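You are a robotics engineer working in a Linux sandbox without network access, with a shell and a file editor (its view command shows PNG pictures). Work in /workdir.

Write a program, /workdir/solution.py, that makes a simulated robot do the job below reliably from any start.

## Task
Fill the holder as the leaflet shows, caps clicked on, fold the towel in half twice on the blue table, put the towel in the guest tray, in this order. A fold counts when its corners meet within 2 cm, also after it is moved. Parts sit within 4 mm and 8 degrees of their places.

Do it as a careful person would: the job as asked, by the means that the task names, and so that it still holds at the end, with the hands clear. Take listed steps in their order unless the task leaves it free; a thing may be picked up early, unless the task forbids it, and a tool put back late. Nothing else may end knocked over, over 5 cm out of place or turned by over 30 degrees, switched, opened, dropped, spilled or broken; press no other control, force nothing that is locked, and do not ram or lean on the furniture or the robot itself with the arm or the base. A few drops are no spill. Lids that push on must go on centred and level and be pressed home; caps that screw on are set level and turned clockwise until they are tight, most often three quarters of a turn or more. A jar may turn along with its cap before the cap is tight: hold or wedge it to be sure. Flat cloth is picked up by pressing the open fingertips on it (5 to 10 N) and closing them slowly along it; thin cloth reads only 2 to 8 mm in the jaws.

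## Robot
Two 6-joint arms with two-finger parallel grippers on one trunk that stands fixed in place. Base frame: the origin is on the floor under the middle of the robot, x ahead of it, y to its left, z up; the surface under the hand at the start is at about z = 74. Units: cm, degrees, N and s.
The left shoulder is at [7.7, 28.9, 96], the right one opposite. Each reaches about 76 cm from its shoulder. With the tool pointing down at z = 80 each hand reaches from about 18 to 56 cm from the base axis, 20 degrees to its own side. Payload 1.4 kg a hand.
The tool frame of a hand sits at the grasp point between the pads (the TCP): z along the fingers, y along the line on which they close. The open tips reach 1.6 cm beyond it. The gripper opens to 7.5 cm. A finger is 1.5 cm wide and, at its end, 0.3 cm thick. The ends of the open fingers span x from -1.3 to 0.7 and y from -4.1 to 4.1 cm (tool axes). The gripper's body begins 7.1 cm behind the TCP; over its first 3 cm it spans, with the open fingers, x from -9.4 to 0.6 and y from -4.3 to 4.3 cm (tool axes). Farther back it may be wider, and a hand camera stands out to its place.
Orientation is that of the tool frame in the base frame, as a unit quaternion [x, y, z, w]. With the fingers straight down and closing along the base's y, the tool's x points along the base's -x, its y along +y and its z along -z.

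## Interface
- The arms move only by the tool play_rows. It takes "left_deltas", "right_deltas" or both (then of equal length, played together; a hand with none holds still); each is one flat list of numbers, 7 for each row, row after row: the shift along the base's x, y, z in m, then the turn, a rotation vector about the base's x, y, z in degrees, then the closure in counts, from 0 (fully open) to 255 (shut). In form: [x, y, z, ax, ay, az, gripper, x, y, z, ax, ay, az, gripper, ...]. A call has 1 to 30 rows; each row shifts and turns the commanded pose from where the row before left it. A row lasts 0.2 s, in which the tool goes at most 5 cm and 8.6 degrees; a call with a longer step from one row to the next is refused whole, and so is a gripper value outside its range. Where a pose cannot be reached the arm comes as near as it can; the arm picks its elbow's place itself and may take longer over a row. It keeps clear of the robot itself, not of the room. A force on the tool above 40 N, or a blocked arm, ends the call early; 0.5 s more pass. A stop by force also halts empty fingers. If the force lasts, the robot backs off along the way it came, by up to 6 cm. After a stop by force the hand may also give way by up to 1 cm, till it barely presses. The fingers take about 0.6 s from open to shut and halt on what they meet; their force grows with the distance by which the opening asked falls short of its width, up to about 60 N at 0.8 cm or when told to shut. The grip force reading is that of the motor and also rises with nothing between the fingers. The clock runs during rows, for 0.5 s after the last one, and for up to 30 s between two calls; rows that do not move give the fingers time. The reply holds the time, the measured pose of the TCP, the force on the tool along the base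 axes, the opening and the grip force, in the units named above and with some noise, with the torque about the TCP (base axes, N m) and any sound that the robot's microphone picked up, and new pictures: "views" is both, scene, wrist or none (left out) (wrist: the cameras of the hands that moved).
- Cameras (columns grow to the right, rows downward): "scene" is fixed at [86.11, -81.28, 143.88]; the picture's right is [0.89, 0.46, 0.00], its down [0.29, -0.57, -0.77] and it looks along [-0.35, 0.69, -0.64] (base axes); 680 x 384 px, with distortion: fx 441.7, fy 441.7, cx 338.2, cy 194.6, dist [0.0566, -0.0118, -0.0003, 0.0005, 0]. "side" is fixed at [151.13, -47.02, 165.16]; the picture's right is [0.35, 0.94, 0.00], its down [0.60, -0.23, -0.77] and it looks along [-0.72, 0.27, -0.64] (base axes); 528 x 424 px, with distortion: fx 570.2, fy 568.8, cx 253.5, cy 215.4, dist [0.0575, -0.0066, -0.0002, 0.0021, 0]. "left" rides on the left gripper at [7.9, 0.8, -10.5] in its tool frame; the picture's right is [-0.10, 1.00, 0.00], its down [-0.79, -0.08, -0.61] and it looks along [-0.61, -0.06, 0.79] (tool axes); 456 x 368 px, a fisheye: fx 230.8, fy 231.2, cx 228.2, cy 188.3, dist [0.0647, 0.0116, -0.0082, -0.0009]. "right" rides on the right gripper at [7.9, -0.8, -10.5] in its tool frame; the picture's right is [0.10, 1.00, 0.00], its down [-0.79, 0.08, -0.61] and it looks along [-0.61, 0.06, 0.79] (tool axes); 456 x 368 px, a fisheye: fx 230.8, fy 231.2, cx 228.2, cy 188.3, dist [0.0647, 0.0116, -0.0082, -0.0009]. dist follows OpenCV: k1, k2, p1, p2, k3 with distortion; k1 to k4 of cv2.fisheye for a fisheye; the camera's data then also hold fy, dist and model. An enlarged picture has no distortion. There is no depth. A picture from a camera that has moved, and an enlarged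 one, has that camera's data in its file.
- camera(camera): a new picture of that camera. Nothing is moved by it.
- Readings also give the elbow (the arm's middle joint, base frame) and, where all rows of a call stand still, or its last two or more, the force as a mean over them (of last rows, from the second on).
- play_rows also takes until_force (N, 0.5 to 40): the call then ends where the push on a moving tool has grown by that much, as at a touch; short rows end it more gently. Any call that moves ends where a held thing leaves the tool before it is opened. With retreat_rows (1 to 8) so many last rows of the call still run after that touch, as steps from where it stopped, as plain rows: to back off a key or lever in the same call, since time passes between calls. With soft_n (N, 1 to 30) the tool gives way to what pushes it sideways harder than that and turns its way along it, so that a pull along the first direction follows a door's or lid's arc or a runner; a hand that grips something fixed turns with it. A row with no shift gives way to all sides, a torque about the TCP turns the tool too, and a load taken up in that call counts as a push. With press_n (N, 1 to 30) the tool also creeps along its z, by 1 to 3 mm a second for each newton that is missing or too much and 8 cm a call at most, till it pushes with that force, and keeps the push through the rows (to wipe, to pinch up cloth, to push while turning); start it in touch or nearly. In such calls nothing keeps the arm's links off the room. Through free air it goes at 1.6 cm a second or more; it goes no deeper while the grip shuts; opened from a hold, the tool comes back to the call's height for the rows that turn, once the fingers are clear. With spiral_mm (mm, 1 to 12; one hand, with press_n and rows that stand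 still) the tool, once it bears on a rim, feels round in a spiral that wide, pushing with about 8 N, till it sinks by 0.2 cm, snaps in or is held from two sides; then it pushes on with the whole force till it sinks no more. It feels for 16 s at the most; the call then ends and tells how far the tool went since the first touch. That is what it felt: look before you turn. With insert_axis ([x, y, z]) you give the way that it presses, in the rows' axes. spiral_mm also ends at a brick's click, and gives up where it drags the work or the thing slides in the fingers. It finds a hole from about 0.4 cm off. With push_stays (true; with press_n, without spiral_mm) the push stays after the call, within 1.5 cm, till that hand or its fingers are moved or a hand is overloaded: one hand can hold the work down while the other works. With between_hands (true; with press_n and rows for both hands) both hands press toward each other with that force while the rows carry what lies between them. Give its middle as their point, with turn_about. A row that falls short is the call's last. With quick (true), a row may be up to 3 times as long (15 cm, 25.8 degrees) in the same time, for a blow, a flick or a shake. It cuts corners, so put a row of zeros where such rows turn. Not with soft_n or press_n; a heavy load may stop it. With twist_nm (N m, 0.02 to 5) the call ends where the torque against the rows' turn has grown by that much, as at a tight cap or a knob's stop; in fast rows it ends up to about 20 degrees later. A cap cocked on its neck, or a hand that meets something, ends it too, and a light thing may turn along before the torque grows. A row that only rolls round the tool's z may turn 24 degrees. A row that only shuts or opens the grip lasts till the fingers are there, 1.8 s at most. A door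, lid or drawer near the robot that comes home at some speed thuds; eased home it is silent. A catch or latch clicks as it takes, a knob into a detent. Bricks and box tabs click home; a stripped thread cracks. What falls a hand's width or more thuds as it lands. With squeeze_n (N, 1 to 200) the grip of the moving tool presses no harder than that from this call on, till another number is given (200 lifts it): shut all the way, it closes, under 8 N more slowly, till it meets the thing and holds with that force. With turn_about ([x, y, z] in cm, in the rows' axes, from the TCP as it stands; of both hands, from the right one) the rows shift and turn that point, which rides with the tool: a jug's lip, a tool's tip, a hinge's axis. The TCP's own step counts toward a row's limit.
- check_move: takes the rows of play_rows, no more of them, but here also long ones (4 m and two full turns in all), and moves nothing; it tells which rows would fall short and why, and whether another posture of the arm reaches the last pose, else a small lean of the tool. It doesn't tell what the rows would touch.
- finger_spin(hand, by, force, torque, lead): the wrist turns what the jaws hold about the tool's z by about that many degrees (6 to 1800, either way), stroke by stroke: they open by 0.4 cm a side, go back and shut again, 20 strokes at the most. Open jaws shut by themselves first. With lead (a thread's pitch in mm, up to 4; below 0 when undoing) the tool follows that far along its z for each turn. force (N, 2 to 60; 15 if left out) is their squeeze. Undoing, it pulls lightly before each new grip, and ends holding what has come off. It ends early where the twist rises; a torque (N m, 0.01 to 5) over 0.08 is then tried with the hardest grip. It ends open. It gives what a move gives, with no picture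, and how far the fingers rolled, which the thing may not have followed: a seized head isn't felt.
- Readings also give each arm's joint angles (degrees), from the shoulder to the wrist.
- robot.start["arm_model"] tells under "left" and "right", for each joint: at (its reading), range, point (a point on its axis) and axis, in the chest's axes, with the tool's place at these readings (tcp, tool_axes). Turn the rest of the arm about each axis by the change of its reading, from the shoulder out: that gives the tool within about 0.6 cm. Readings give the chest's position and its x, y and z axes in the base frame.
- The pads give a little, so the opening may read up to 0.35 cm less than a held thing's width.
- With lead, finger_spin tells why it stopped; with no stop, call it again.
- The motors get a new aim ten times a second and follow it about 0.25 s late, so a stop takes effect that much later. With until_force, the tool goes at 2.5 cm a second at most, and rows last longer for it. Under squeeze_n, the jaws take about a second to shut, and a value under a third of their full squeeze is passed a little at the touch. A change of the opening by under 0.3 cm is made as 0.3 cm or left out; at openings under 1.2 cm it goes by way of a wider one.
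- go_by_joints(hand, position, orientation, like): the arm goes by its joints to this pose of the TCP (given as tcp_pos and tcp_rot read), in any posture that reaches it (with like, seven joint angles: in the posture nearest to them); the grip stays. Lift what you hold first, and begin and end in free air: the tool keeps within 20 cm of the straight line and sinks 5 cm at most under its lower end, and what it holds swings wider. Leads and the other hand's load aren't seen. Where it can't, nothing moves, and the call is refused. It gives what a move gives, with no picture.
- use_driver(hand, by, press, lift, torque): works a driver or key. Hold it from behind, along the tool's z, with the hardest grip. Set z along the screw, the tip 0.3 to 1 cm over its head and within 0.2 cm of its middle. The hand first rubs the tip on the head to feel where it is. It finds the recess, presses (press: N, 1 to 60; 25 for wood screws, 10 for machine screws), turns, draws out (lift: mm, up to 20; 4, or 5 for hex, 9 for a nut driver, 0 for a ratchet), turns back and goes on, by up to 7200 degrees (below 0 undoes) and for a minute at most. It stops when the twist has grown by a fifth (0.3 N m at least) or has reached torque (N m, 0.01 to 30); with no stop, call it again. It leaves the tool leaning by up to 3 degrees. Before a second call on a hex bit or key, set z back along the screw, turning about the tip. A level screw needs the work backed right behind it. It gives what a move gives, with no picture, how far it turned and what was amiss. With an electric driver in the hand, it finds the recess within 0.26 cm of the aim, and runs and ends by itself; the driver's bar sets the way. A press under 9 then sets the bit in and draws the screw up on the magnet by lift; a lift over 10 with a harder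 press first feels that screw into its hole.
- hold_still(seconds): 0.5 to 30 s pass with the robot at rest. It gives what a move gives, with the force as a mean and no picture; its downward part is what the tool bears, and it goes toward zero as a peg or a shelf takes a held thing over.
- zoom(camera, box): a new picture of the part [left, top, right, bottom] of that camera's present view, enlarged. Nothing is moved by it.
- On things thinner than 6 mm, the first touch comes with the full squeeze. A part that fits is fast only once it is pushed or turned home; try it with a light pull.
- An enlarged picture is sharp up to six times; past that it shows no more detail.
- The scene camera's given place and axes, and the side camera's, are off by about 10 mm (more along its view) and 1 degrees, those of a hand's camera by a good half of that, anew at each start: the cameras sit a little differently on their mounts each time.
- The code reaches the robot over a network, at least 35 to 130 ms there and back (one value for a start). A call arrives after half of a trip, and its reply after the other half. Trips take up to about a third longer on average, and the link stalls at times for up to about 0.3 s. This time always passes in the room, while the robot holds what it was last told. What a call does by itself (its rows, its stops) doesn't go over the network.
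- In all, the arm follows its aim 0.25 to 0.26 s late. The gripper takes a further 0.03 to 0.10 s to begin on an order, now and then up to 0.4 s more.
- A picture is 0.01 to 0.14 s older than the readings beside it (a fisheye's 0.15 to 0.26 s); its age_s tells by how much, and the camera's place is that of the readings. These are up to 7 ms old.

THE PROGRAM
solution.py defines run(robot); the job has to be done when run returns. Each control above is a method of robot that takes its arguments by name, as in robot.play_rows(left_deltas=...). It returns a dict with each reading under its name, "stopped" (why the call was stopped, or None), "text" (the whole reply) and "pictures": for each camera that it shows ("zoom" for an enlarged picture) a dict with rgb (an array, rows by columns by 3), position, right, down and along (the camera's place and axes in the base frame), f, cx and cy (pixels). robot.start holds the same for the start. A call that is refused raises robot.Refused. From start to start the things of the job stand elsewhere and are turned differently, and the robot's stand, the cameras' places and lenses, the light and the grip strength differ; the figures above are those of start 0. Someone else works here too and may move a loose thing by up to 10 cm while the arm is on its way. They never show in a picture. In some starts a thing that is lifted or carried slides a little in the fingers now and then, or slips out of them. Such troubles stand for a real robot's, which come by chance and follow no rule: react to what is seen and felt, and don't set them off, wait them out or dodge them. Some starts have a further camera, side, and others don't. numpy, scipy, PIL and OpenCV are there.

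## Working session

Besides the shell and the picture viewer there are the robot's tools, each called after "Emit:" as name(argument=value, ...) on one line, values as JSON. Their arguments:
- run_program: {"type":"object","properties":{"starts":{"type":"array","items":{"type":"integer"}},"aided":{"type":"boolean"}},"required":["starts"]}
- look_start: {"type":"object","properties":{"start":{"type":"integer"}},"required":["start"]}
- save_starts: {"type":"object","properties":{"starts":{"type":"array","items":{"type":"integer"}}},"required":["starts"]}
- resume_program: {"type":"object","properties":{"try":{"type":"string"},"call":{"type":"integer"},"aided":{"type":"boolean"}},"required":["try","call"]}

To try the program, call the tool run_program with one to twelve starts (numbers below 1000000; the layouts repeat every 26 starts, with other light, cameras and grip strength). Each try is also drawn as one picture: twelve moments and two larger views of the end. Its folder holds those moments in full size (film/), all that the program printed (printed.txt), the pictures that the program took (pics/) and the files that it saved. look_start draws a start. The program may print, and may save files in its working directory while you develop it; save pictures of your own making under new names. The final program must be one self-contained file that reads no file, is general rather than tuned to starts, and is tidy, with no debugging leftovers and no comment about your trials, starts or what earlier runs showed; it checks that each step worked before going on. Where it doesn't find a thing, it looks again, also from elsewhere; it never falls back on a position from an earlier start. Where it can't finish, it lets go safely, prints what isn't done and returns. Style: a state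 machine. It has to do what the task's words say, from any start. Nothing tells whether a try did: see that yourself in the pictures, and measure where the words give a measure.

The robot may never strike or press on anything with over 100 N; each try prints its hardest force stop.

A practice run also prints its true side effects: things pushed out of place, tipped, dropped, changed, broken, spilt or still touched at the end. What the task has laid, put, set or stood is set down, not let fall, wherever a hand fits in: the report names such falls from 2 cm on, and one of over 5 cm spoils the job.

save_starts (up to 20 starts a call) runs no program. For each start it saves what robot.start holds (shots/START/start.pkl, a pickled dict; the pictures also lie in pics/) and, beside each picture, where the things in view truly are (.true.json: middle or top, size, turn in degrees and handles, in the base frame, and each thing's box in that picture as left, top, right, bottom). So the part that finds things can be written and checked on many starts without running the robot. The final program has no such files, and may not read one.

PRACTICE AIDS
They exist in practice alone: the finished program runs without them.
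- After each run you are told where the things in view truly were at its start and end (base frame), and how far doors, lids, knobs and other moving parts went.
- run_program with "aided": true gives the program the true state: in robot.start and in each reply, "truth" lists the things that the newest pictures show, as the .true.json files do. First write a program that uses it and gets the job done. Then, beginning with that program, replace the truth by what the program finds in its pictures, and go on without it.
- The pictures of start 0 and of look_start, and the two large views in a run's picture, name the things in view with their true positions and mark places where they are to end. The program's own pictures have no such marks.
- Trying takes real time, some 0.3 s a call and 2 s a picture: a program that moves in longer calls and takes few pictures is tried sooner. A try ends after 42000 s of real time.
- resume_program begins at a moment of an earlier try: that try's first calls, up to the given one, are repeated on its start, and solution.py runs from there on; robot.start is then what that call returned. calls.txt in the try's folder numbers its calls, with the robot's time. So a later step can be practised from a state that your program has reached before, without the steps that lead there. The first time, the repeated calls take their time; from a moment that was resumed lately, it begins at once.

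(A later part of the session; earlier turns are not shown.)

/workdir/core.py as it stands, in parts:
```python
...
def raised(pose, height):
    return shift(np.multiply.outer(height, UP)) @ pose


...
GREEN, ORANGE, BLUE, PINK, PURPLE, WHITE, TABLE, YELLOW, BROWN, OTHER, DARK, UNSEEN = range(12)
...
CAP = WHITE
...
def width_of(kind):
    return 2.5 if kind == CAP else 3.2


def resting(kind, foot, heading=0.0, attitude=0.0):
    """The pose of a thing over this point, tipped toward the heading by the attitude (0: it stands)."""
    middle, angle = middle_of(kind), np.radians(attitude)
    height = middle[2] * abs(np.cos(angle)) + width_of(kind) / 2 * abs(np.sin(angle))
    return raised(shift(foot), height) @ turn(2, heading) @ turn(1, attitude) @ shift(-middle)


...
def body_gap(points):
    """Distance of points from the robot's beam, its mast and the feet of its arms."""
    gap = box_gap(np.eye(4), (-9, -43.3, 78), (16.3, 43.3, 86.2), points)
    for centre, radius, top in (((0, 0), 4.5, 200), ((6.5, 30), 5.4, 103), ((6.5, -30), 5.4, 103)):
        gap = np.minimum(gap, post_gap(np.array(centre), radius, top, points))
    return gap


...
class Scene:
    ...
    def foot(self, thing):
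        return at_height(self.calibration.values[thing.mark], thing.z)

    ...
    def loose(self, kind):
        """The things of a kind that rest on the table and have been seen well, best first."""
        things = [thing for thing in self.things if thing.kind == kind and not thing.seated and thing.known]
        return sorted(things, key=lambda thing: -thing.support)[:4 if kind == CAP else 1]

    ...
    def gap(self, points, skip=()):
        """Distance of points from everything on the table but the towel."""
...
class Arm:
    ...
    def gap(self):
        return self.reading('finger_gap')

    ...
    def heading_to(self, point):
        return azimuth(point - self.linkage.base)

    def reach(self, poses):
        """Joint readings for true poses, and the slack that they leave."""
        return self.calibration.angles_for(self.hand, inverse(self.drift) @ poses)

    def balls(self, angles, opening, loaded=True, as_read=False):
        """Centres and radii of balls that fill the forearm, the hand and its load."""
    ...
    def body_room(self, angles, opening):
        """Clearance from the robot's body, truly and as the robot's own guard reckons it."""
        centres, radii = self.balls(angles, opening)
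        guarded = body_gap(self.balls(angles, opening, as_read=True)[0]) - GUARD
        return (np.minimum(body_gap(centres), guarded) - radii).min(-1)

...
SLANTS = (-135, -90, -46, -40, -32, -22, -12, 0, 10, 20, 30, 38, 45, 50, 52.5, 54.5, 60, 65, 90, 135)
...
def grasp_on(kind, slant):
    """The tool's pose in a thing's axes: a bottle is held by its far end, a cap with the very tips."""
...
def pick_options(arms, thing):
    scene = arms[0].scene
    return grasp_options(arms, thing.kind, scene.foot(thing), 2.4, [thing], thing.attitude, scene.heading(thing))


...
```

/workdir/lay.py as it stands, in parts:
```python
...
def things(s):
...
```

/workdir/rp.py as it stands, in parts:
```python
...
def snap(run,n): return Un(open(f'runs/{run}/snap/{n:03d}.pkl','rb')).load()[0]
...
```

```bash
cd /workdir && cat src/f_holder.py
```

```text
# ---------------------------------------------------------------------------------------------
# Looking round, and carrying bottles and caps
# ---------------------------------------------------------------------------------------------

# The fingers' slant against a thing's own axis, and their tilt in the room that the table allows.
SLANTS = (-135, -90, -46, -40, -32, -22, -12, 0, 10, 20, 30, 38, 45, 50, 52.5, 54.5, 60, 65, 90, 135)
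TILT_RANGE = (-46, 65)
SWIVELS = np.arange(-105, 106, 15)
CAMERA_ON_TOOL = np.array([7.9, 0, -10.5])
FREE_SIGHT = np.array([-0.26, 0, 0.965])
CAP_SEAT = 6.2
# Where the load is first set on a rim, along and across the hand's heading: a soft wrist slides it ahead.
STARTS = ((-0.22, 0, 0), (-0.22, 0.3, 0), (-0.22, -0.3, 0))


def in_sight(poses, target):
    """Whether the hand's camera sees the target past the robot's body."""
    return body_gap(np.linspace(place(poses @ shift(CAMERA_ON_TOOL)), target, 16, axis=-2)).min(-1) > 0.5


def viewpoints(arm, target, distances=(22, 28, 35)):
    """Free poses, with their joint angles, from which the hand's camera sees the target past the fingers."""
    swivel, tilt, roll, distance = grid([-70, -35, 0, 35, 70], [-30, -15, 0, 20, 40], [-45, 0, 45], distances).T
    poses = tool_pose(target, arm.heading_to(target) + swivel, tilt, roll)
    poses = poses @ shift(-CAMERA_ON_TOOL - np.outer(distance, FREE_SIGHT))
    angles, slack = arm.reach(poses)
    poses, angles = poses[slack > 4], angles[slack > 4]
    free = (arm.room(angles) > 1.5) & in_sight(poses, target)
    return poses[free], angles[free]


def look_at(arm, target, distances=(22, 28, 35), novelty=1.0):
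    """Looks at a point from a posture that is near at hand yet unlike the earlier ones."""
    poses, angles = viewpoints(arm, target, distances)
    earlier = np.array([shot[1] for shot in arm.calibration.shots[arm.hand]])
    news = norm((angles[:, None] - earlier) * (1.5, 1.5, 1.5, 1, 1, 0.6)).min(1)
    for index in np.argsort(0.3 * norm(angles - arm.angles) - novelty * np.minimum(news, 70))[:3]:
        try:
            arm.route(angles[index])
        except Trouble:
            continue
        arm.travel(poses[index], FULL_OPENING if arm.load is None else None)
        return arm.look()
    return None


def grasp_on(kind, slant):
    """The tool's pose in a thing's axes: a bottle is held by its far end, a cap with the very tips."""
    flip = 180.0 * (abs(slant) > 90)
    slant = wrap(slant - flip)
    sine, cosine = np.sin(np.radians(slant)), np.cos(np.radians(slant))
    if kind == CAP:
        height, back = 0.4 + 0.65 * abs(sine) + 1.6 * cosine, 0.9 * sine
    else:
        height, back = np.where(abs(slant) > 47, 4.9, 4.3), 0.55 * sine
    middle = middle_of(kind)
    return shift(middle) @ turn(1, flip) @ tool_pose(np.stack([-back, 0 * back, height], -1) - middle, 0, slant)


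def stances(arm, foot, attitude, heading=None):
    """Headings and attitudes under which a thing can be gripped; a thing yet to be laid points away."""
    around = arm.heading_to(foot) + SWIVELS
    if attitude != 90:
        return grid(around, [attitude])
    if heading is None:
        return np.r_[grid(around[abs(SWIVELS) < 80], [90]), grid(around[abs(SWIVELS) > 100], [-90])]
    return np.array([[heading, 90], [heading + 180, -90]])


def grasp_options(arms, kind, foot, margin, skip, attitude=0, heading=None):
    """For each hand and slant, the cheapest stance in which the hand can come down on a thing here."""
    options = {}
    for arm in arms:
        choices = np.array([(slant, *stance) for slant in SLANTS for stance in stances(arm, foot, attitude, heading)
                            if TILT_RANGE[0] <= wrap(slant - stance[1]) <= TILT_RANGE[1]])
        slant, headings, attitudes = choices.T
        poses = resting(kind, foot, headings, attitudes) @ grasp_on(kind, slant)
        rise = CEILING + 1.5 - foot[2] if foot[2] < CEILING - 3 else 4.5
        angles, slack = arm.reach(raised(poses, np.linspace(0, 1, 5)[:, None] * rise))
        slack = np.minimum(slack[:3].min(0), slack.min(0) + 1.2)
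        usable = np.flatnonzero(slack > 0.6)
        if not len(usable):
            continue
        opening = width_of(kind) + margin
        centres, radii = arm.balls(angles[:, usable], opening, loaded=False)
        things = np.minimum(arm.scene.gap(centres, skip), centres[..., 2] - TABLE_Z + 0.2 + 9 * (radii < 1.3)) - radii
        things, body = things.min((0, 2)), arm.body_room(angles[:, usable], opening).min(0)
        towel = (arm.scene.heap_gap(centres[0]) - radii).min(-1)
        costs = (1.5 / np.clip(things, 0.1, 2.5) + 0.5 / np.clip(body, 0.1, 2) + 0.8 * np.clip(1 - towel, 0, 4)
                 + 6 / np.clip(slack[usable], 1, 12) + abs(wrap(slant - attitudes)[usable] - 5) / 25
                 + abs(wrap(headings[usable] - arm.heading_to(foot))) / 90
                 + 6 * ~in_sight(raised(poses[usable], 2.0), foot + UP))
        for index in np.argsort(-costs):
            if things[index] > 0.3 and body[index] > 0.1:
                options[arm, slant[usable[index]]] = (costs[index], choices[usable[index], 1:])
    return options


class Carry:
    """One way to take a thing from where it rests to a target: hand, slant and both stances."""

    def __init__(self, thing, key, pick, target, put, final):
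        self.thing, (self.arm, self.slant), self.target, self.final = thing, key, target, final
        self.cost, self.pick, self.put = pick[0] + put[0], pick[1], put[1]
        self.setbacks, self.snaps = 0, self.arm.link.snaps

    @property
    def snapped(self):
        return self.thing.kind == CAP and self.final and self.arm.link.snaps > self.snaps


def pick_options(arms, thing):
    scene = arms[0].scene
    return grasp_options(arms, thing.kind, scene.foot(thing), 2.4, [thing], thing.attitude, scene.heading(thing))


def cheapest_carry(thing, picks, target, puts, final=False):
    carries = [Carry(thing, key, picks[key], target, puts[key], final) for key in picks if key in puts]
    return min(carries, key=lambda way: way.cost, default=None)


def relay(arms, thing, picks, puts=None, attitude=0):
    """A carry to a free place on the table; with `puts`, one from which another grasp reaches the goal."""
    scene = arms[0].scene
    spots = grid(np.arange(24, 66, 3), np.arange(-30, 60, 3), [TABLE_Z])
    room = np.minimum(scene.gap(spots + UP, [thing]), scene.heap_gap(spots + UP)) - 2.5 * (attitude == 90)
    free = (room > 3.5) & (scene.inset(spots) > 5)
    awkward = -2 * np.minimum(room, 7)
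    for options in (picks, puts) if puts else (picks,):
        usual = [abs(norm(spots[:, :2] - arm.linkage.base[:2]) - (34 if attitude else 42 + 0.3 * slant))
                 for arm, slant in options if attitude or abs(slant) < 90]
        awkward = awkward + np.maximum(np.min(usual or [0], 0), 6)
    best, tried = None, []
    for target in spots[free][np.argsort(awkward[free])]:
        if all(norm(target - other) > 4 for other in tried):
            tried.append(target)
            there = grasp_options(arms, thing.kind, target, 2.4, [thing], attitude)
            way = cheapest_carry(thing, picks, target, there)
            onward = cheapest_carry(thing, there, None, puts) if puts else way
            if way and onward and (best is None or way.cost + onward.cost < best.cost):
                way.cost += onward.cost
                best = way
        if len(tried) >= (8 if best else 30):
            break
    return best


def plan_carry(arms, thing, target, bottle):
    """The best next carry of a thing toward its target: straight there, or by way of the table."""
    picks, puts = pick_options(arms, thing), grasp_options(arms, thing.kind, target, 1.0, [thing, bottle])
    if not picks or not puts:
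        return None
    way = cheapest_carry(thing, picks, target, puts, True)
    if way is None or way.cost > 14:
        other = relay(arms, thing, picks, puts)
        way = other if way is None or (other and other.cost < way.cost - 2) else way
    if way is None and thing.attitude:
        way = relay(arms, thing, picks) or relay(arms, thing, picks, None, 90)
    return way


def pick_up(way):
    """Comes down on a thing, looking on the way, grips it and lifts it."""
    arm, thing, scene = way.arm, way.thing, way.arm.scene
    opening, planned = width_of(thing.kind) + 2.4, scene.foot(thing)
    lay, attitude = scene.heading(thing), thing.attitude
    nominal = grasp_on(thing.kind, way.slant)

    def grasp():
        turned = wrap(scene.heading(thing) - lay) * (attitude == 90)
        moved = norm(scene.foot(thing) - planned) > 1.5 or abs(turned) > 20 or thing.attitude != attitude
        if moved or thing not in scene.things:
            raise Trouble(f'the {NAMES[thing.kind]} is not as it was seen before')
        return resting(thing.kind, scene.foot(thing), way.pick[0] + turned, way.pick[1]) @ nominal

    arm.other.park()
    views = [] if in_sight(raised(grasp(), 2.0), planned + UP) else [look_at(arm, planned, novelty=0)]
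    arm.travel(arm.lifted(grasp(), opening), opening)
    views.append(arm.look())
    arm.approach(raised(grasp(), 3.5 if attitude == 90 else 2.0))
    views.append(arm.look())
    if not any(view and scene.shows(view, thing) for view in views):
        scene.lose(thing, planned)
    arm.approach(grasp(), 1.0)
    arm.look()
    if norm(arm.miss(grasp())) > 0.25:
        arm.line(grasp())
    arm.grip(0, squeeze_n=45 if thing.kind == CAP else 30)
    if abs(arm.gap - width_of(thing.kind) + 0.15) > 0.5:
        gap = arm.gap
        arm.grip(opening)
        scene.lose(thing, planned)
        raise Trouble(f'the fingers closed to {gap} cm on the {NAMES[thing.kind]}')
    error = difference(np.eye(4), inverse(arm.pose) @ grasp())
    arm.load, arm.grasp = thing, twist(error * (1, 0, 1, 0, 1, 0)) @ inverse(nominal)
    scene.things.remove(thing)
    arm.rise()
    check_load(arm)


def check_load(arm):
    """Looks whether the held thing is still there and whether it has slid down between the fingers."""
    kind, view = arm.load.kind, arm.look()
    if arm.gap < width_of(kind) - 0.9:
        raise Trouble(f'the {NAMES[kind]} has left the fingers')
    held = arm.pose @ arm.grasp
    freedom = np.c_[[-UP, 0.02 * arm.pose[:3, 1]], np.zeros((2, 3))]
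    fits = [fit_outline(view, shape_of(kind), raised(held, -slide), freedom, 0.5) for slide in (0, 0.6, 1.2)]
    pose, quality, spread = max(fits, key=lambda fit: np.linalg.eigvalsh(fit[2])[0])
    slide = held[2, 3] - pose[2, 3]
    plain_to_see = unit(view.eye - place(held))[2] < 0.9 and quality > 0.25 and np.linalg.eigvalsh(spread)[0] > 3
    if plain_to_see and 0.25 < abs(slide) < 1.5:
        arm.grasp = inverse(arm.pose) @ raised(held, -slide)


def let_go(arm, margin=1.0):
    arm.grip(width_of(arm.load.kind) + margin)
    arm.load = None


def load_foot(arm):
    return place(arm.pose @ arm.grasp)


def bring(way, target):
    """Carries the load over a target, which may change with each look. Gives the pose at an offset from it."""
    arm, planned = way.arm, target()

    def over(offset):
        if norm(target() - planned) > 2:
            raise Trouble('the holder has been moved')
        return resting(arm.load.kind, target() + offset, *way.put) @ inverse(arm.grasp)

    arm.travel(arm.lifted(over(3.5 * UP), arm.gap))
    check_load(arm)
    return over


def set_down(way):
    arm, kind = way.arm, way.thing.kind
    over = bring(way, lambda: way.target)
    arm.approach(over(1.5 * UP))
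    arm.line(over(-0.3 * UP), 0.5)
    middle = carry(arm.pose @ arm.grasp, middle_of(kind))
    thing = arm.scene.add(kind, middle, 1.3, 1.0, *way.put)
    thing.failures, thing.votes = way.thing.failures, 1
    let_go(arm, 2.4)
    arm.rise()
    arm.look()


def feel_round(way, pose_at, rim):
    """Bears lightly on the rim and feels round in a growing spiral. Tells whether the load has sunk in."""
    arm, heights = way.arm, []
    arm.line(pose_at(0 * UP), 0.4)
    for stroke in range(7):
        heights.append(load_foot(arm)[2] - rim)
        if way.snapped or heights[-1] < np.clip(max(heights) - 0.45, -0.65 + 0.1 * (stroke > 0), -0.38):
            return True
        turns = stroke + np.arange(1, 7) / 6
        spiral = level(180 - 270 * turns) * (1, 1.5, 0) * (0.3 + 0.12 * turns[:, None])
        if stroke < 6:
            arm.pass_by([pose_at(offset) for offset in carry(turn(2, way.put[0]), spiral)])
    return False


def fit_in(way, target, depth):
    """Lowers the load into (or over) an opening of this depth. Gives the pose in which it would be home."""
    arm, over = way.arm, bring(way, target)
    for start in carry(turn(2, way.put[0]), STARTS) + depth * UP:
        arm.approach(over(start + 1.5 * UP))
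        arm.look()
        arm.approach(over(start + 0.6 * UP), 0.7)
        sunk = feel_round(way, lambda offset: over(start + offset - 1.1 * UP), target()[2] + depth)
        arm.scene.renew_holder(sigma=0.15)
        if sunk:
            arm.line(over((depth - 1) * UP), 0.5)
            return over(0 * UP)
        arm.line(arm.lifted(over(start + 3 * UP), arm.gap))
        check_load(arm)
    raise Trouble(f'the {NAMES[arm.load.kind]} does not go into its place')


def seat_bottle(way):
    arm, scene, kind = way.arm, way.arm.scene, way.thing.kind
    arm.line(raised(fit_in(way, lambda: scene.hole(kind), HOLDER_TOP - SEAT_Z), -0.1), 0.5)
    scene.add(kind, scene.hole(kind), 2.0, 0.15).seated = True
    let_go(arm)
    arm.rise()
    arm.look()


def press_cap(way, bottle):
    """Sets the cap over the neck and bears down on it, harder and harder, till it snaps."""
    arm, scene = way.arm, way.arm.scene
    fit_in(way, lambda: scene.foot(bottle) + CAP_SEAT * UP, 1.0)
    touching, foot, force = arm.read_pose, load_foot(arm), 0
    while force < 34 and not way.snapped and norm(load_foot(arm) - foot) < 0.5 + 0.065 * force:
        harder = force + (10 if force == 0 else 5)
        arm.push(touching, foot, (force, harder))
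        force = harder
    if force:
        arm.push(touching, foot, (force, 0))
    scene.renew_holder()
    if not way.snapped:
        raise Trouble(f'the cap does not snap onto the {NAMES[bottle.kind]}')
    bottle.capped = True
    let_go(arm)
    arm.rise()
    arm.look()
```

```bash
cd /workdir && cat s18.py s20.py s16.py lay.py; tail -5 runs/023_start4/log.txt | cut -c1-250; ls runs/023_start4/snap | tail -5;  ls runs/023_start18/snap | tail -5; grep -n "things\|==" runs/023_start24/log.txt | sed -n '1,4p;28,50p' | cut -c1-260
```

```text
from rp import *
job=snap('017_start11',27); sc=job.scene
t=[t for t in sc.loose(CAP) if sc.foot(t)[0]<20.5][0]; foot=sc.foot(t); print(foot)
print([(x.kind,sc.foot(x)[:2].round(1),x.support) for x in sc.things])
print({(a.hand,s):v for (a,s),v in pick_options(job.arms,t).items()})
for arm in job.arms[:1]:
  for slant in (-40,-32,-22,-12,0,10):
    for h in arm.heading_to(foot)+np.arange(-105,106,15):
        p=resting(CAP,foot,h,0)@grasp_on(CAP,slant)
        a,sl=arm.reach(raised(p,np.linspace(0,10.3,5)))
        if sl.min()<0.6: continue
        c,r=arm.balls(a,4.9,False)
        b=arm.body_room(a,4.9).min()
        if b>-1: print(arm.hand,slant,round(h),'slack %.1f things %.1f table %.1f body %.2f true %.2f'%(sl.min(),(sc.gap(c,[t])-r).min(),(c[0,:,2]-r-74)[r>1.3].min(),b,(body_gap(c)-r).min()))
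from rp import *
COL=np.array([(0,200,0),(255,128,0),(0,0,255),(255,100,180),(140,0,200),(255,255,255),(70,110,150),(255,230,0),(120,70,20),(150,150,150),(0,0,0),(255,0,0)],np.uint8)
run=sys.argv[1]; P=np.array(eval(sys.argv[2])); kind=int(sys.argv[3]); C=calls(run); ims=[]
pics=[(0,c,p) for c,p in start(run)['pictures'].items()]+[(n,*picture(run,C,n)) for n in C if C[n][0]=='camera']
for n,cam,p in pics:
    v=View(p); px=v.project(P)
    if (px>10).all() and (px<v.size-10).all() and (P-v.eye)@v.pose[:3,2]>0:
        r=int(7*v.scale(P)); x,y=px.astype(int)
        im=np.pad(p['rgb'],((r,r),(r,r),(0,0)))[y:y+2*r,x:x+2*r]; lab=np.pad(COL[v.labels],((r,r),(r,r),(0,0)))[y:y+2*r,x:x+2*r]
        if (np.abs(lab.astype(int)-COL[kind]).sum(-1)==0).mean()<0.004: continue
        im=np.r_[cv2.resize(im,(150,150)),cv2.resize(lab,(150,150),interpolation=cv2.INTER_NEAREST)]
        d=[(round(s.quality,2)) for s in detect(v,kind) if norm(s.pixel-px)<r]
        cv2.putText(im,f'{n}{cam[0]} {d}',(2,14),0,.45,(255,255,0)); ims.append(im)
print(len(ims)); show(ims[:24],12)
from rp import *
import time
for run in sys.argv[1:]:
    sn=sorted(int(os.path.basename(f)[:3]) for f in glob.glob(f'runs/{run}/snap/*.pkl'))
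    for n in sn:
        job,state,_=Un(open(f'runs/{run}/snap/{n:03d}.pkl','rb')).load()
        if n>15: break
    sc=job.scene
    print(run,n)
    for t in sc.things:
        if t.support>1.2 and not t.seated:
            tgt=sc.hole(t.kind) if t.kind!=CAP else sc.hole(0)+CAP_SEAT*UP
            t0=time.time(); w=plan_carry(job.arms,t,tgt,None)
            if w is None or w.cost>9 or not w.final: print('  ',t.kind,sc.foot(t)[:2],w and (w.arm.hand,w.slant,w.pick,round(w.cost,1),w.final,w.target),'%.1fs'%(time.time()-t0))
import json,glob,pickle,numpy as np
def things(s):
    out={}
    caps=[]
    for f in glob.glob(f'shots/{s}/pics/*.true.json'):
        for t in json.load(open(f))['things']:
            if t['name']=='bottle cap':
                if not any(np.allclose(t['centre'],c['centre']) for c in caps): caps.append(t)
            else: out[t['name']]=t
    out['caps']=caps
    return out
def start(s): return pickle.load(open(f'shots/{s}/start.pkl','rb'))
== choose call 186 real 263
   TROUBLE there is no way to grip the things that are left
== recover call 186 real 263
== choose call 186 real 263
   TROUBLE there is no way to grip the things that are left
141.pkl
150.pkl
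163.pkl
172.pkl
186.pkl
080.pkl
091.pkl
100.pkl
111.pkl
112.pkl
1:== survey call 0 real 0
28:   things [(0, [35.4, 26.6], 8.5), (1, [54.7, 31.4], 7.7), (2, [46.7, 35.4], 8.5), (3, [24.2, 16.2], 7.6), (4, [39.1, 17.1], 9.2), (5, [38.8, 36.4], 5.7), (5, [33.1, 20.1], 9.7), (5, [28.0, 30.7], 6.1)]
29:== choose call 26 real 37
31:== pick call 26 real 38
285:== search call 201 real 278
288:   things [(4, [46.8, -13.7], 21.2), (3, [46.8, -8.1], 19.6), (2, [46.9, -2.5], 18.0), (1, [46.9, 3.1], 15.6), (0, [48.9, 6.0], 9.2), (5, [51.8, 8.2], 0.3)]
289:== choose call 203 real 280
290:== search call 203 real 280
293:   things [(4, [46.8, -13.8], 21.2), (3, [46.8, -8.1], 19.6), (2, [46.8, -2.5], 18.0), (1, [46.9, 3.1], 16.4), (0, [48.9, 6.0], 9.2), (5, [51.8, 8.2], 0.3)]
294:== choose call 205 real 281
295:== search call 205 real 281
298:   things [(4, [46.8, -13.8], 22.0), (3, [46.8, -8.1], 20.4), (2, [46.8, -2.5], 18.8), (1, [46.9, 3.1], 17.2), (0, [48.9, 6.0], 9.2), (5, [51.8, 8.2], 0.3), (0, [49.2, 8.2], 0.2)]
299:== choose call 207 real 284
300:== search call 207 real 284
304:   things [(4, [46.7, -13.8], 22.0), (3, [46.8, -8.1], 20.4), (2, [46.8, -2.5], 18.8), (1, [46.8, 3.1], 18.0), (0, [48.9, 6.0], 9.2), (5, [51.8, 8.2], 0.3), (0, [47.8, 10.4], 0.2)]
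305:== choose call 210 real 290
306:== search call 210 real 290
309:   things [(4, [46.7, -13.9], 22.8), (3, [46.7, -8.1], 21.2), (2, [46.8, -2.5], 19.6), (1, [46.8, 3.1], 18.8), (0, [48.9, 6.0], 9.2), (5, [51.8, 8.2], 0.3), (0, [47.8, 10.8], 1.0)]
310:== choose call 212 real 292
311:== search call 212 real 292
315:   things [(4, [46.7, -13.8], 22.8), (3, [46.7, -8.1], 21.2), (2, [46.8, -2.5], 19.6), (1, [46.8, 3.1], 18.8), (0, [48.9, 6.0], 9.2), (5, [51.8, 8.2], 0.3)]
316:== choose call 215 real 296
317:== search call 215 real 296
321:   things [(4, [46.7, -13.8], 22.8), (3, [46.7, -8.1], 21.2), (2, [46.8, -2.5], 19.6), (1, [46.8, 3.1], 18.8), (0, [48.9, 6.0], 9.2), (5, [51.8, 8.2], 0.3)]
322:== choose call 218 real 302
323:== search call 218 real 302
326:   things [(4, [46.7, -13.8], 22.8), (3, [46.7, -8.1], 21.2), (2, [46.8, -2.5], 19.6), (1, [46.8, 3.1], 18.8), (0, [48.9, 6.0], 9.2), (5, [51.8, 8.2], 0.3)]
```

```bash
cd /workdir && sed -n '225,290p' runs/023_start24/log.txt | cut -c1-230; python - <<'E'
import lay
t=lay.things(24)
for k,v in t.items():
    print(k, [c['centre'] for c in v] if k=='caps' else v.get('centre'))
E
```

```text
      approach [ 0.06 -0.01  0.09  0.05 -0.11  0.45]
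160 camera left pick>pick_up>look
161 t228 pick>pick_up>approach 5  l [38.88 36.99 76.21] F[ 1.  -0.7  0.9] gap 4.87/0.1 
      approach [-0.16 -0.01  0.04  0.08 -0.16 -0.14]
162 camera left pick>pick_up>look
163 t230 pick>pick_up>grip 1 {'squeeze_n': 45} l [38.87 37.09 76.13] F[0.3 0.7 1.5] gap 2.37/43.7 
164 t232 pick_up>rise>line 6  l [38.56 37.01 86.2 ] F[ 0.6  0.1 -2.2] gap 2.37/43.7 
165 camera left pick_up>check_load>look
      check_load [0.25 0.   2.08] foot [38.47 36.47 84.06] [('bottle cap', [39.0, 37.0, 84.9], 0)]
== put call 165 real 214
166 t235 bring>travel>pass_through 14  l [47.07 -1.57 87.27] F[ 2.3 -2.2  0.5] gap 2.37/43.5 
167 camera left bring>check_load>look
      check_load [0.25 0.   2.08] foot [46.9  -2.08 84.78] [('bottle cap', [47.4, -1.5, 85.4], 0)]
168 t237 press_cap>fit_in>approach 4  l [46.71 -1.77 86.43] F[ 0.7 -0.8  0.4] gap 2.37/43.0 
      approach [-0.14  0.06  0.43 -0.08 -0.21  0.37]
169 camera left press_cap>fit_in>look
170 t238 press_cap>fit_in>approach 5  l [46.66 -1.62 85.27] F[0.4 0.6 0.8] gap 2.37/43.0 
      approach [-0.13 -0.02  0.14  0.07 -0.13 -0.11]
171 t240 fit_in>feel_round>line 7  l [47.53 -2.22 84.52] F[-0.3  0.4  2.3] gap 2.37/43.3 
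172 t242 fit_in>feel_round>pass_by 6  l [46.91 -2.15 83.73] F[0.7 0.  1.9] gap 2.37/42.9 
173 t243 press_cap>fit_in>line 2  l [47.11 -1.91 83.67] F[-1.1  0.2  1.7] gap 2.37/43.1 
174 t245 put>press_cap>push 6  l [46.82 -1.91 83.48] F[-1.   0.4  7.7] gap 2.37/44.5 
175 t246 put>press_cap>push 3  l [46.72 -1.75 83.29] F[ 0.2 -0.2 13.2] gap 2.37/43.4  heard: snap
176 t248 put>press_cap>push 9  l [46.93 -1.88 83.65] F[ 2.8 -1.3  0.1] gap 2.37/43.4 
177 t249 press_cap>let_go>grip 1  l [46.86 -1.86 83.53] F[ 1.1 -0.9 -0.6] gap 3.49/0.2 
178 t250 press_cap>rise>line 1  l [46.74 -1.7  85.09] F[ 0.9 -0.1  0. ] gap 3.49/0.1 
179 camera left put>press_cap>look
== choose call 179 real 243
   way cap left slant 10.0 [-43.56   0.  ] [-33.39   0.  ] cost 4.5 final True at [28.13 30.55 74.  ] to [46.73  3.15 81.  ]
== pick call 179 real 243
180 t254 pick_up>travel>pass_through 13  l [28.17 31.42 85.79] F[0.4 0.6 0.2] gap 4.87/0.0 
181 camera left pick>pick_up>look
182 t256 pick>pick_up>approach 7  l [28.34 31.41 78.54] F[-0.3 -1.3  0.6] gap 4.87/0.0 
      approach [-0.17  0.12  0.28  0.44 -0.35  0.37]
183 camera left pick>pick_up>look
184 t258 pick>pick_up>approach 6  l [28.41 31.23 76.09] F[ 0.   0.2 -0.1] gap 4.87/0.0 
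      approach [-0.08  0.01 -0.17 -0.04  0.14  0.14]
185 camera left pick>pick_up>look
186 t260 pick>pick_up>grip 1 {'squeeze_n': 45} l [28.37 31.18 76.01] F[ 0.6 -0.8  3.5] gap 2.37/42.7 
187 t261 pick_up>rise>line 6  l [28.45 31.2  86.23] F[ 1.7 -0.6 -0.1] gap 2.37/42.9 
188 camera left pick_up>check_load>look
      check_load [0.12 0.   1.85] foot [27.97 30.5  84.09] [('bottle cap', [28.5, 31.0, 85.1], 0)]
== put call 188 real 254
189 t264 bring>travel>pass_through 11  l [46.53  3.88 86.93] F[-1.6  1.4 -0.9] gap 2.37/42.9 
190 camera left bring>check_load>look
      check_load [0.12 0.   1.85] foot [46.11  3.45 84.62] [('bottle cap', [46.7, 4.0, 85.5], 0)]
191 t266 press_cap>fit_in>approach 4  l [46.49  3.74 85.84] F[ 1.8 -0.9  0.1] gap 2.37/42.4 
      approach [-0.48  0.09  0.02  0.38 -0.02  0.21]
192 camera left press_cap>fit_in>look
193 t268 press_cap>fit_in>approach 5  l [47.11  3.77 84.99] F[-1.   0.9  0.1] gap 2.37/43.2 
      approach [ 0.12 -0.05  0.12  0.03 -0.19 -0.04]
194 t270 fit_in>feel_round>line 7  l [47.21  3.74 83.48] F[ 1.1 -0.7  1.8] gap 2.37/42.5 
195 t270 press_cap>fit_in>line 1  l [47.21  3.73 83.47] F[-1.2  0.7  0.7] gap 2.37/43.0 
196 t272 put>press_cap>push 5  l [47.03  3.61 83.26] F[ 2.  -0.6 11. ] gap 2.37/42.4 
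197 t273 put>press_cap>push 3  l [46.94  3.58 83.12] F[ 1.2 -1.2 13.9] gap 2.37/42.2  heard: snap
198 t275 put>press_cap>push 7  l [47.03  3.58 83.78] F[-0.6 -0.3 -1.7] gap 2.37/42.8 
199 t276 press_cap>let_go>grip 1  l [47.06  3.61 83.76] F[-1.5  0.8 -0.5] gap 3.46/0.1 
200 t277 press_cap>rise>line 2  l [47.15  3.71 85.55] F[ 2.6 -1.9 -0.5] gap 3.46/0.1 
201 camera left put>press_cap>look
== choose call 201 real 278
== search call 201 real 278
202 t279 look_at>travel>pass_through 4  l [43.51  8.39 96.82] F[-0.7  0.5  0.2] gap 7.48/0.0 
203 camera left search>look_at>look
   things [(4, [46.8, -13.7], 21.2), (3, [46.8, -8.1], 19.6), (2, [46.9, -2.5], 18.0), (1, [46.9, 3.1], 15.6), (0, [48.9, 6.0], 9.2), (5, [51.8, 8.2], 0.3)]
== choose call 203 real 280
== search call 203 real 280
mini shampoo bottle [36.0, 27.1, 77.6]
mini hair oil bottle [55.2, 32.0, 77.6]
mini body wash bottle [47.2, 35.9, 77.6]
mini lotion bottle [24.9, 16.7, 77.6]
talc shaker [39.8, 17.7, 77.3]
towel [34.3, 1.1, 76.4]
blue table None
tray None
bottle holder [47.5, -2.0, 75.2]
guest tray [35.8, -34.6, 75.4]
leaflet [70.6, -12.7, 87.3]
caps [[28.6, 31.1, 74.8], [39.4, 36.9, 74.8], [39.0, 7.8, 74.8], [33.8, 20.6, 74.8]]
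```

```bash
cd /workdir && python s20.py 023_start24 "(39.0,7.8,74.8)" 5
```

```text
49
```

View /workdir/v/a.png

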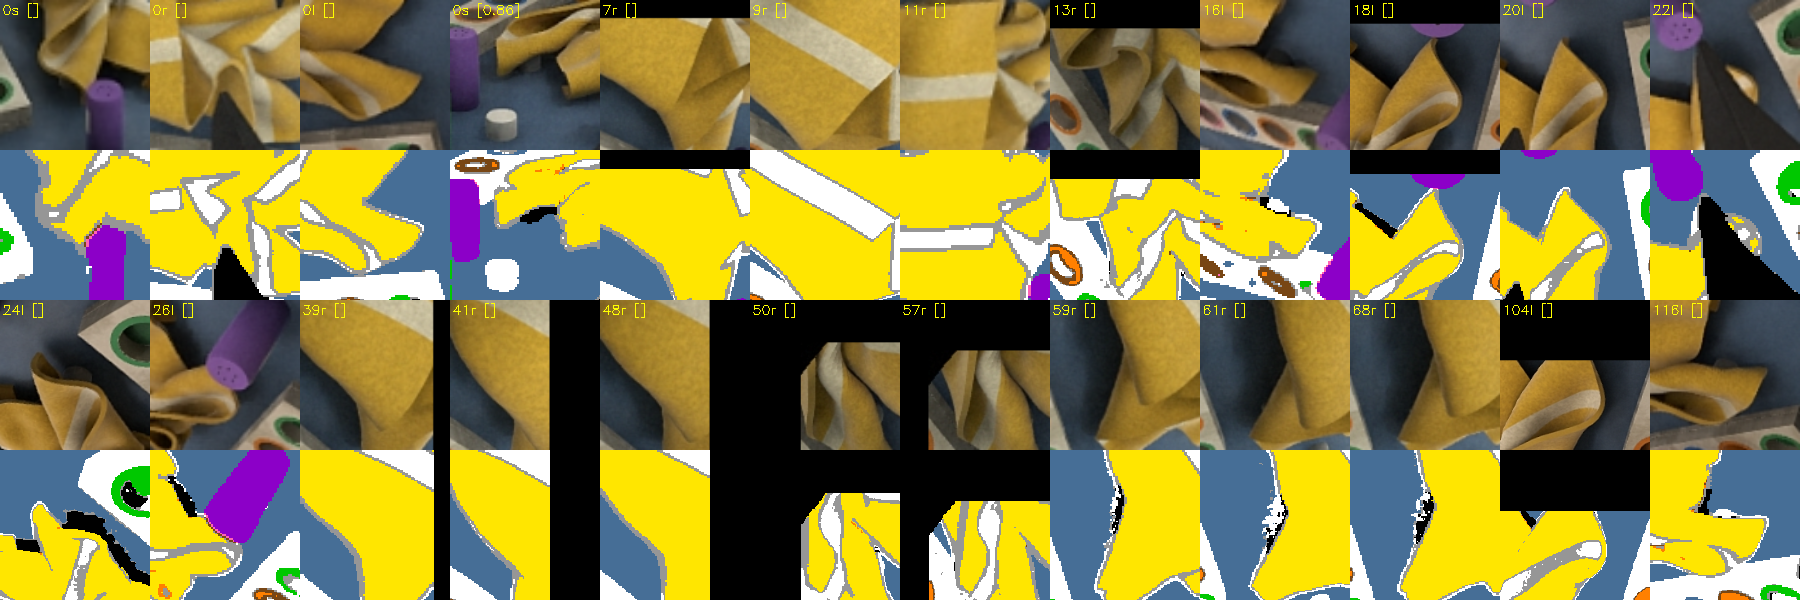

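```bash
cd /workdir && grep -n "way shampoo" -A42 runs/023_start24/log.txt | cut -c1-200 | sed -n '14,44p'; python - <<'E'
from rp import *
run='023_start24'
for f in sorted(glob.glob(f'runs/{run}/snap/*.pkl'))[:24]:
    n=int(os.path.basename(f)[:3]); job=snap(run,n); sc=job.scene
    print(n,[(sc.foot(t)[:2].round(1).tolist(),round(t.support,1),t.seated,t.capped) for t in sc.things if t.kind==0])
E
```

```text
170-123 camera left pick_up>check_load>look
171-      check_load [0.57 0.   4.24] foot [35.34 26.58 83.82] [('ampoo bottle', [36.0, 27.2, 87.5], 1)]
172-== put call 123 real 153
173-124 t182 bring>travel>pass_through 14  l [47.35  9.47 88.76] F[-1.1  0.5 -0.3] gap 3.0/25.9 
174-125 camera left bring>check_load>look
175-      check_load [0.57 0.   4.24] foot [46.68  8.96 84.13] [('ampoo bottle', [47.3, 9.6, 87.8], 1)]
176-126 t184 seat_bottle>fit_in>approach 7  l [47.61  9.3  82.74] F[0.7 0.5 0.4] gap 3.0/26.4 
177-      approach [-0.02  0.13  0.21  0.04 -0.17  0.32]
178-127 camera left seat_bottle>fit_in>look
179-128 t186 seat_bottle>fit_in>approach 5  l [47.3   9.29 81.44] F[-2.6  2.  -0.4] gap 3.0/26.6 
180-      approach [-0.38 -0.03 -0.12  0.34  0.2  -0.09]
181-129 t187 fit_in>feel_round>line 6  l [47.7   9.28 79.93] F[-0.6  0.   0. ] gap 3.0/26.1 
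182-130 t188 seat_bottle>fit_in>line 1  l [47.7   9.2  79.89] F[-0.3  0.5 -0.4] gap 3.0/26.6 
183-131 t189 put>seat_bottle>line 2  l [47.76  9.21 79.33] F[-0.3  0.2 -0.1] gap 3.0/25.9 
184-132 t190 seat_bottle>let_go>grip 1  l [47.8   9.2  79.15] F[-1.1  0.3  0.2] gap 4.2/0.1 
185-133 t191 seat_bottle>rise>line 4  l [47.64  9.44 85.41] F[-1.7  1.2 -0.6] gap 4.2/0.0 
186-134 camera left put>seat_bottle>look
187-== choose call 134 real 167
188-   way cap left slant 30.0 [-20.05   0.  ] [-43.16   0.  ] cost 4.8 final True at [33.22 20.07 74.  ] to [46.79 -8.25 81.  ]
189-== pick call 134 real 167
190-135 t195 pick_up>travel>pass_through 12  l [33.32 20.67 85.31] F[ 0.6 -0.9 -0.2] gap 4.89/0.1 
191-136 camera left pick>pick_up>look
192-137 t197 pick>pick_up>approach 7  l [33.33 20.8  78.31] F[ 0.5 -0.4  0.6] gap 4.89/0.0 
193-      approach [-0.21  0.09  0.21  0.02 -0.3   0.33]
194-138 camera left pick>pick_up>look
195-139 t199 pick>pick_up>approach 5  l [33.29 20.64 76.  ] F[-0.2  0.7  0. ] gap 4.89/0.1 
196-      approach [-0.15  0.04 -0.19  0.07  0.48 -0.02]
197-140 camera left pick>pick_up>look
198-141 t201 pick>pick_up>grip 1 {'squeeze_n': 45} l [33.3  20.6  75.95] F[0.5 0.3 0.2] gap 2.37/43.8 
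199-142 t203 pick_up>rise>line 6  l [33.52 20.57 86.31] F[-0.2 -0.6 -0.1] gap 2.37/43.2 
0 []
26 [([35.4, 26.6], 8.5, False, False)]
37 [([35.4, 26.6], 11.7, False, False)]
48 [([35.4, 26.7], 11.7, False, False)]
57 [([35.4, 26.7], 12.5, False, False)]
68 [([35.4, 26.6], 14.9, False, False)]
79 [([35.4, 26.6], 14.9, False, False)]
91 [([35.5, 26.6], 14.9, False, False)]
100 [([35.5, 26.6], 14.9, False, False)]
113 [([35.5, 26.6], 14.9, False, False)]
123 []
134 [([47.1, 8.6], 2.8, True, False)]
143 [([47.1, 8.7], 5.2, True, False)]
156 [([47.1, 8.6], 5.2, True, False)]
165 [([47.1, 8.6], 5.2, True, False)]
179 [([47.0, 8.7], 7.6, True, False)]
188 [([48.2, 6.9], 9.2, True, False)]
201 [([48.9, 6.0], 9.2, True, False)]
203 [([48.9, 6.0], 9.2, True, False)]
205 [([48.9, 6.0], 9.2, True, False)]
207 [([48.9, 6.0], 9.2, True, False), ([49.2, 8.2], 0.2, False, False)]
210 [([48.9, 6.0], 9.2, True, False), ([47.8, 10.4], 0.2, False, False)]
212 [([48.9, 6.0], 9.2, True, False), ([47.8, 10.8], 1.0, False, False)]
215 [([48.9, 6.0], 9.2, True, False)]
```

```bash
cd /workdir && cat > s18.py <<'E'
from rp import *
for run,n,kind in (('023_start4',186,CAP),('023_start18',112,ORANGE)):
  job=snap(run,n); sc=job.scene
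  t=min(sc.loose(kind),key=lambda t:sc.foot(t)[0]); foot=sc.foot(t); print(run,foot)
  print([(x.kind,sc.foot(x)[:2].round(1),round(x.support,1)) for x in sc.things if not x.seated])
  print({(a.hand,s):v for (a,s),v in pick_options(job.arms,t).items()})
  for arm in job.arms[:1]:
   rows=[]
   for slant in SLANTS[2:-2]:
    for h in arm.heading_to(foot)+np.arange(-120,121,7.5):
        p=resting(kind,foot,h,0)@grasp_on(kind,slant)
        a,sl=arm.reach(raised(p,np.linspace(0,10.3,5)))
        if sl[:3].min()<-1: continue
        op=width_of(kind)+2.4
        c,r=arm.balls(a,op,False)
        b=arm.body_room(a,op).min()
        g=(body_gap(arm.balls(a,op,False,True)[0])-r)
        if b>-1.5: rows.append((b,'%s %s slack %s things %.1f table %.1f body %.2f true %.2f read %.2f ball %s'%(slant,round(h-arm.heading_to(foot)),sl.round(0),(sc.gap(c,[t])-r).min(),(c[0,:,2]-r-74)[r>1.3].min(),b,(body_gap(c)-r).min(),g.min(),np.unravel_index(g.argmin(),g.shape))))
   for b,s in sorted(rows)[::-1][:12]: print(s)
E
python s18.py; python - <<'E'
import lay
for s in range(26):
    t=lay.things(s)
    P=[(k[5:9],v['centre'][:2]) for k,v in t.items() if k!='caps' and v.get('centre') and ('bottle' in k or 'talc' in k) and 'holder' not in k]+[('cap',c['centre'][:2]) for c in t['caps']]
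    print(s,[p for p in P if p[1][0]<21.5])
E
```

```text
023_start4 [ 6.09 45.34 74.  ]
[(5, array([ 6.1, 45.3]), 1.3)]
{}
-12 0 slack [33. 34. 36. 37. 30.] things 27.2 table 6.7 body -0.34 true 1.30 read 0.56 ball (2, 26)
-46 0 slack [24. 21. 17. 12.  8.] things 27.1 table 0.0 body -0.39 true 1.20 read 0.51 ball (3, 26)
-22 0 slack [43. 42. 36. 30. 24.] things 27.1 table 4.9 body -0.40 true 1.25 read 0.50 ball (3, 26)
-40 0 slack [30. 26. 22. 17. 12.] things 27.1 table 1.3 body -0.42 true 1.20 read 0.48 ball (4, 26)
-32 0 slack [38. 33. 28. 23. 17.] things 27.1 table 2.9 body -0.43 true 1.22 read 0.47 ball (4, 26)
-12 8 slack [33. 34. 36. 37. 30.] things 27.5 table 6.7 body -0.54 true 0.98 read 0.36 ball (1, 27)
-46 8 slack [25. 21. 17. 12.  8.] things 27.8 table 0.0 body -0.57 true 0.87 read 0.33 ball (3, 27)
-22 8 slack [42. 42. 36. 30. 24.] things 27.6 table 4.9 body -0.59 true 0.93 read 0.31 ball (3, 27)
-40 8 slack [30. 26. 22. 17. 12.] things 27.7 table 1.3 body -0.60 true 0.88 read 0.30 ball (3, 27)
-32 8 slack [38. 33. 28. 23. 17.] things 27.7 table 2.9 body -0.62 true 0.90 read 0.28 ball (4, 27)
-12 -8 slack [33. 34. 36. 37. 30.] things 26.5 table 6.7 body -0.67 true 0.95 read 0.23 ball (2, 26)
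-46 -8 slack [25. 21. 17. 13.  8.] things 26.2 table 0.0 body -0.69 true 0.84 read 0.21 ball (3, 26)
023_start18 [17.77 33.5  74.  ]
[(1, array([17.8, 33.5]), 2.7), (5, array([54.1, 48.5]), 15.9), (5, array([43.4, 27.4]), 25.3), (5, array([35.4, 27.7]), 22.4), (5, array([28.9, 20.4]), 15.8)]
{}
-22 -15 slack [37. 38. 33. 26. 20.] things 7.7 table 7.1 body -0.06 true 0.48 read 0.84 ball (1, 27)
-32 -15 slack [38. 32. 27. 21. 15.] things 6.0 table 5.1 body -0.16 true 0.39 read 0.74 ball (1, 27)
-12 -22 slack [28. 30. 33. 32. 25.] things 8.8 table 8.9 body -0.19 true 0.36 read 0.71 ball (1, 26)
-40 -15 slack [31. 26. 21. 16. 10.] things 4.8 table 3.6 body -0.22 true 0.34 read 0.68 ball (0, 27)
-46 -15 slack [26. 22. 17. 12.  7.] things 4.3 table 2.3 body -0.24 true 0.31 read 0.66 ball (0, 27)
-22 -22 slack [37. 38. 34. 27. 20.] things 7.6 table 7.1 body -0.31 true 0.25 read 0.59 ball (1, 26)
-32 -22 slack [39. 33. 27. 21. 15.] things 5.8 table 5.1 body -0.39 true 0.16 read 0.51 ball (1, 26)
-12 -15 slack [29. 31. 33. 32. 25.] things 9.0 table 8.9 body -0.44 true -0.18 read 0.46 ball (0, 6)
-40 -22 slack [32. 27. 22. 16. 11.] things 4.6 table 3.6 body -0.45 true 0.11 read 0.45 ball (0, 26)
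-22 -8 slack [38. 39. 33. 26. 20.] things 7.7 table 7.1 body -0.46 true 0.09 read 0.44 ball (1, 27)
-46 -22 slack [27. 22. 18. 13.  7.] things 4.0 table 2.3 body -0.46 true 0.07 read 0.44 ball (0, 26)
0 -30 slack [18. 21. 24. 28. 30.] things 10.0 table 10.8 body -0.52 true -0.09 read 0.38 ball (0, 60)
0 []
1 []
2 []
3 []
4 [('loti', [17.9, 60.2]), ('cap', [5.5, 45.2])]
5 []
6 []
7 [('cap', [21.2, 40.0])]
8 []
9 []
10 []
11 [('cap', [20.0, 22.1])]
12 []
13 []
14 []
15 []
16 []
17 []
18 [('hair', [18.2, 33.6])]
19 []
20 []
21 []
22 [('cap', [20.2, 8.9]), ('cap', [21.3, -0.1])]
23 []
24 []
25 []
```

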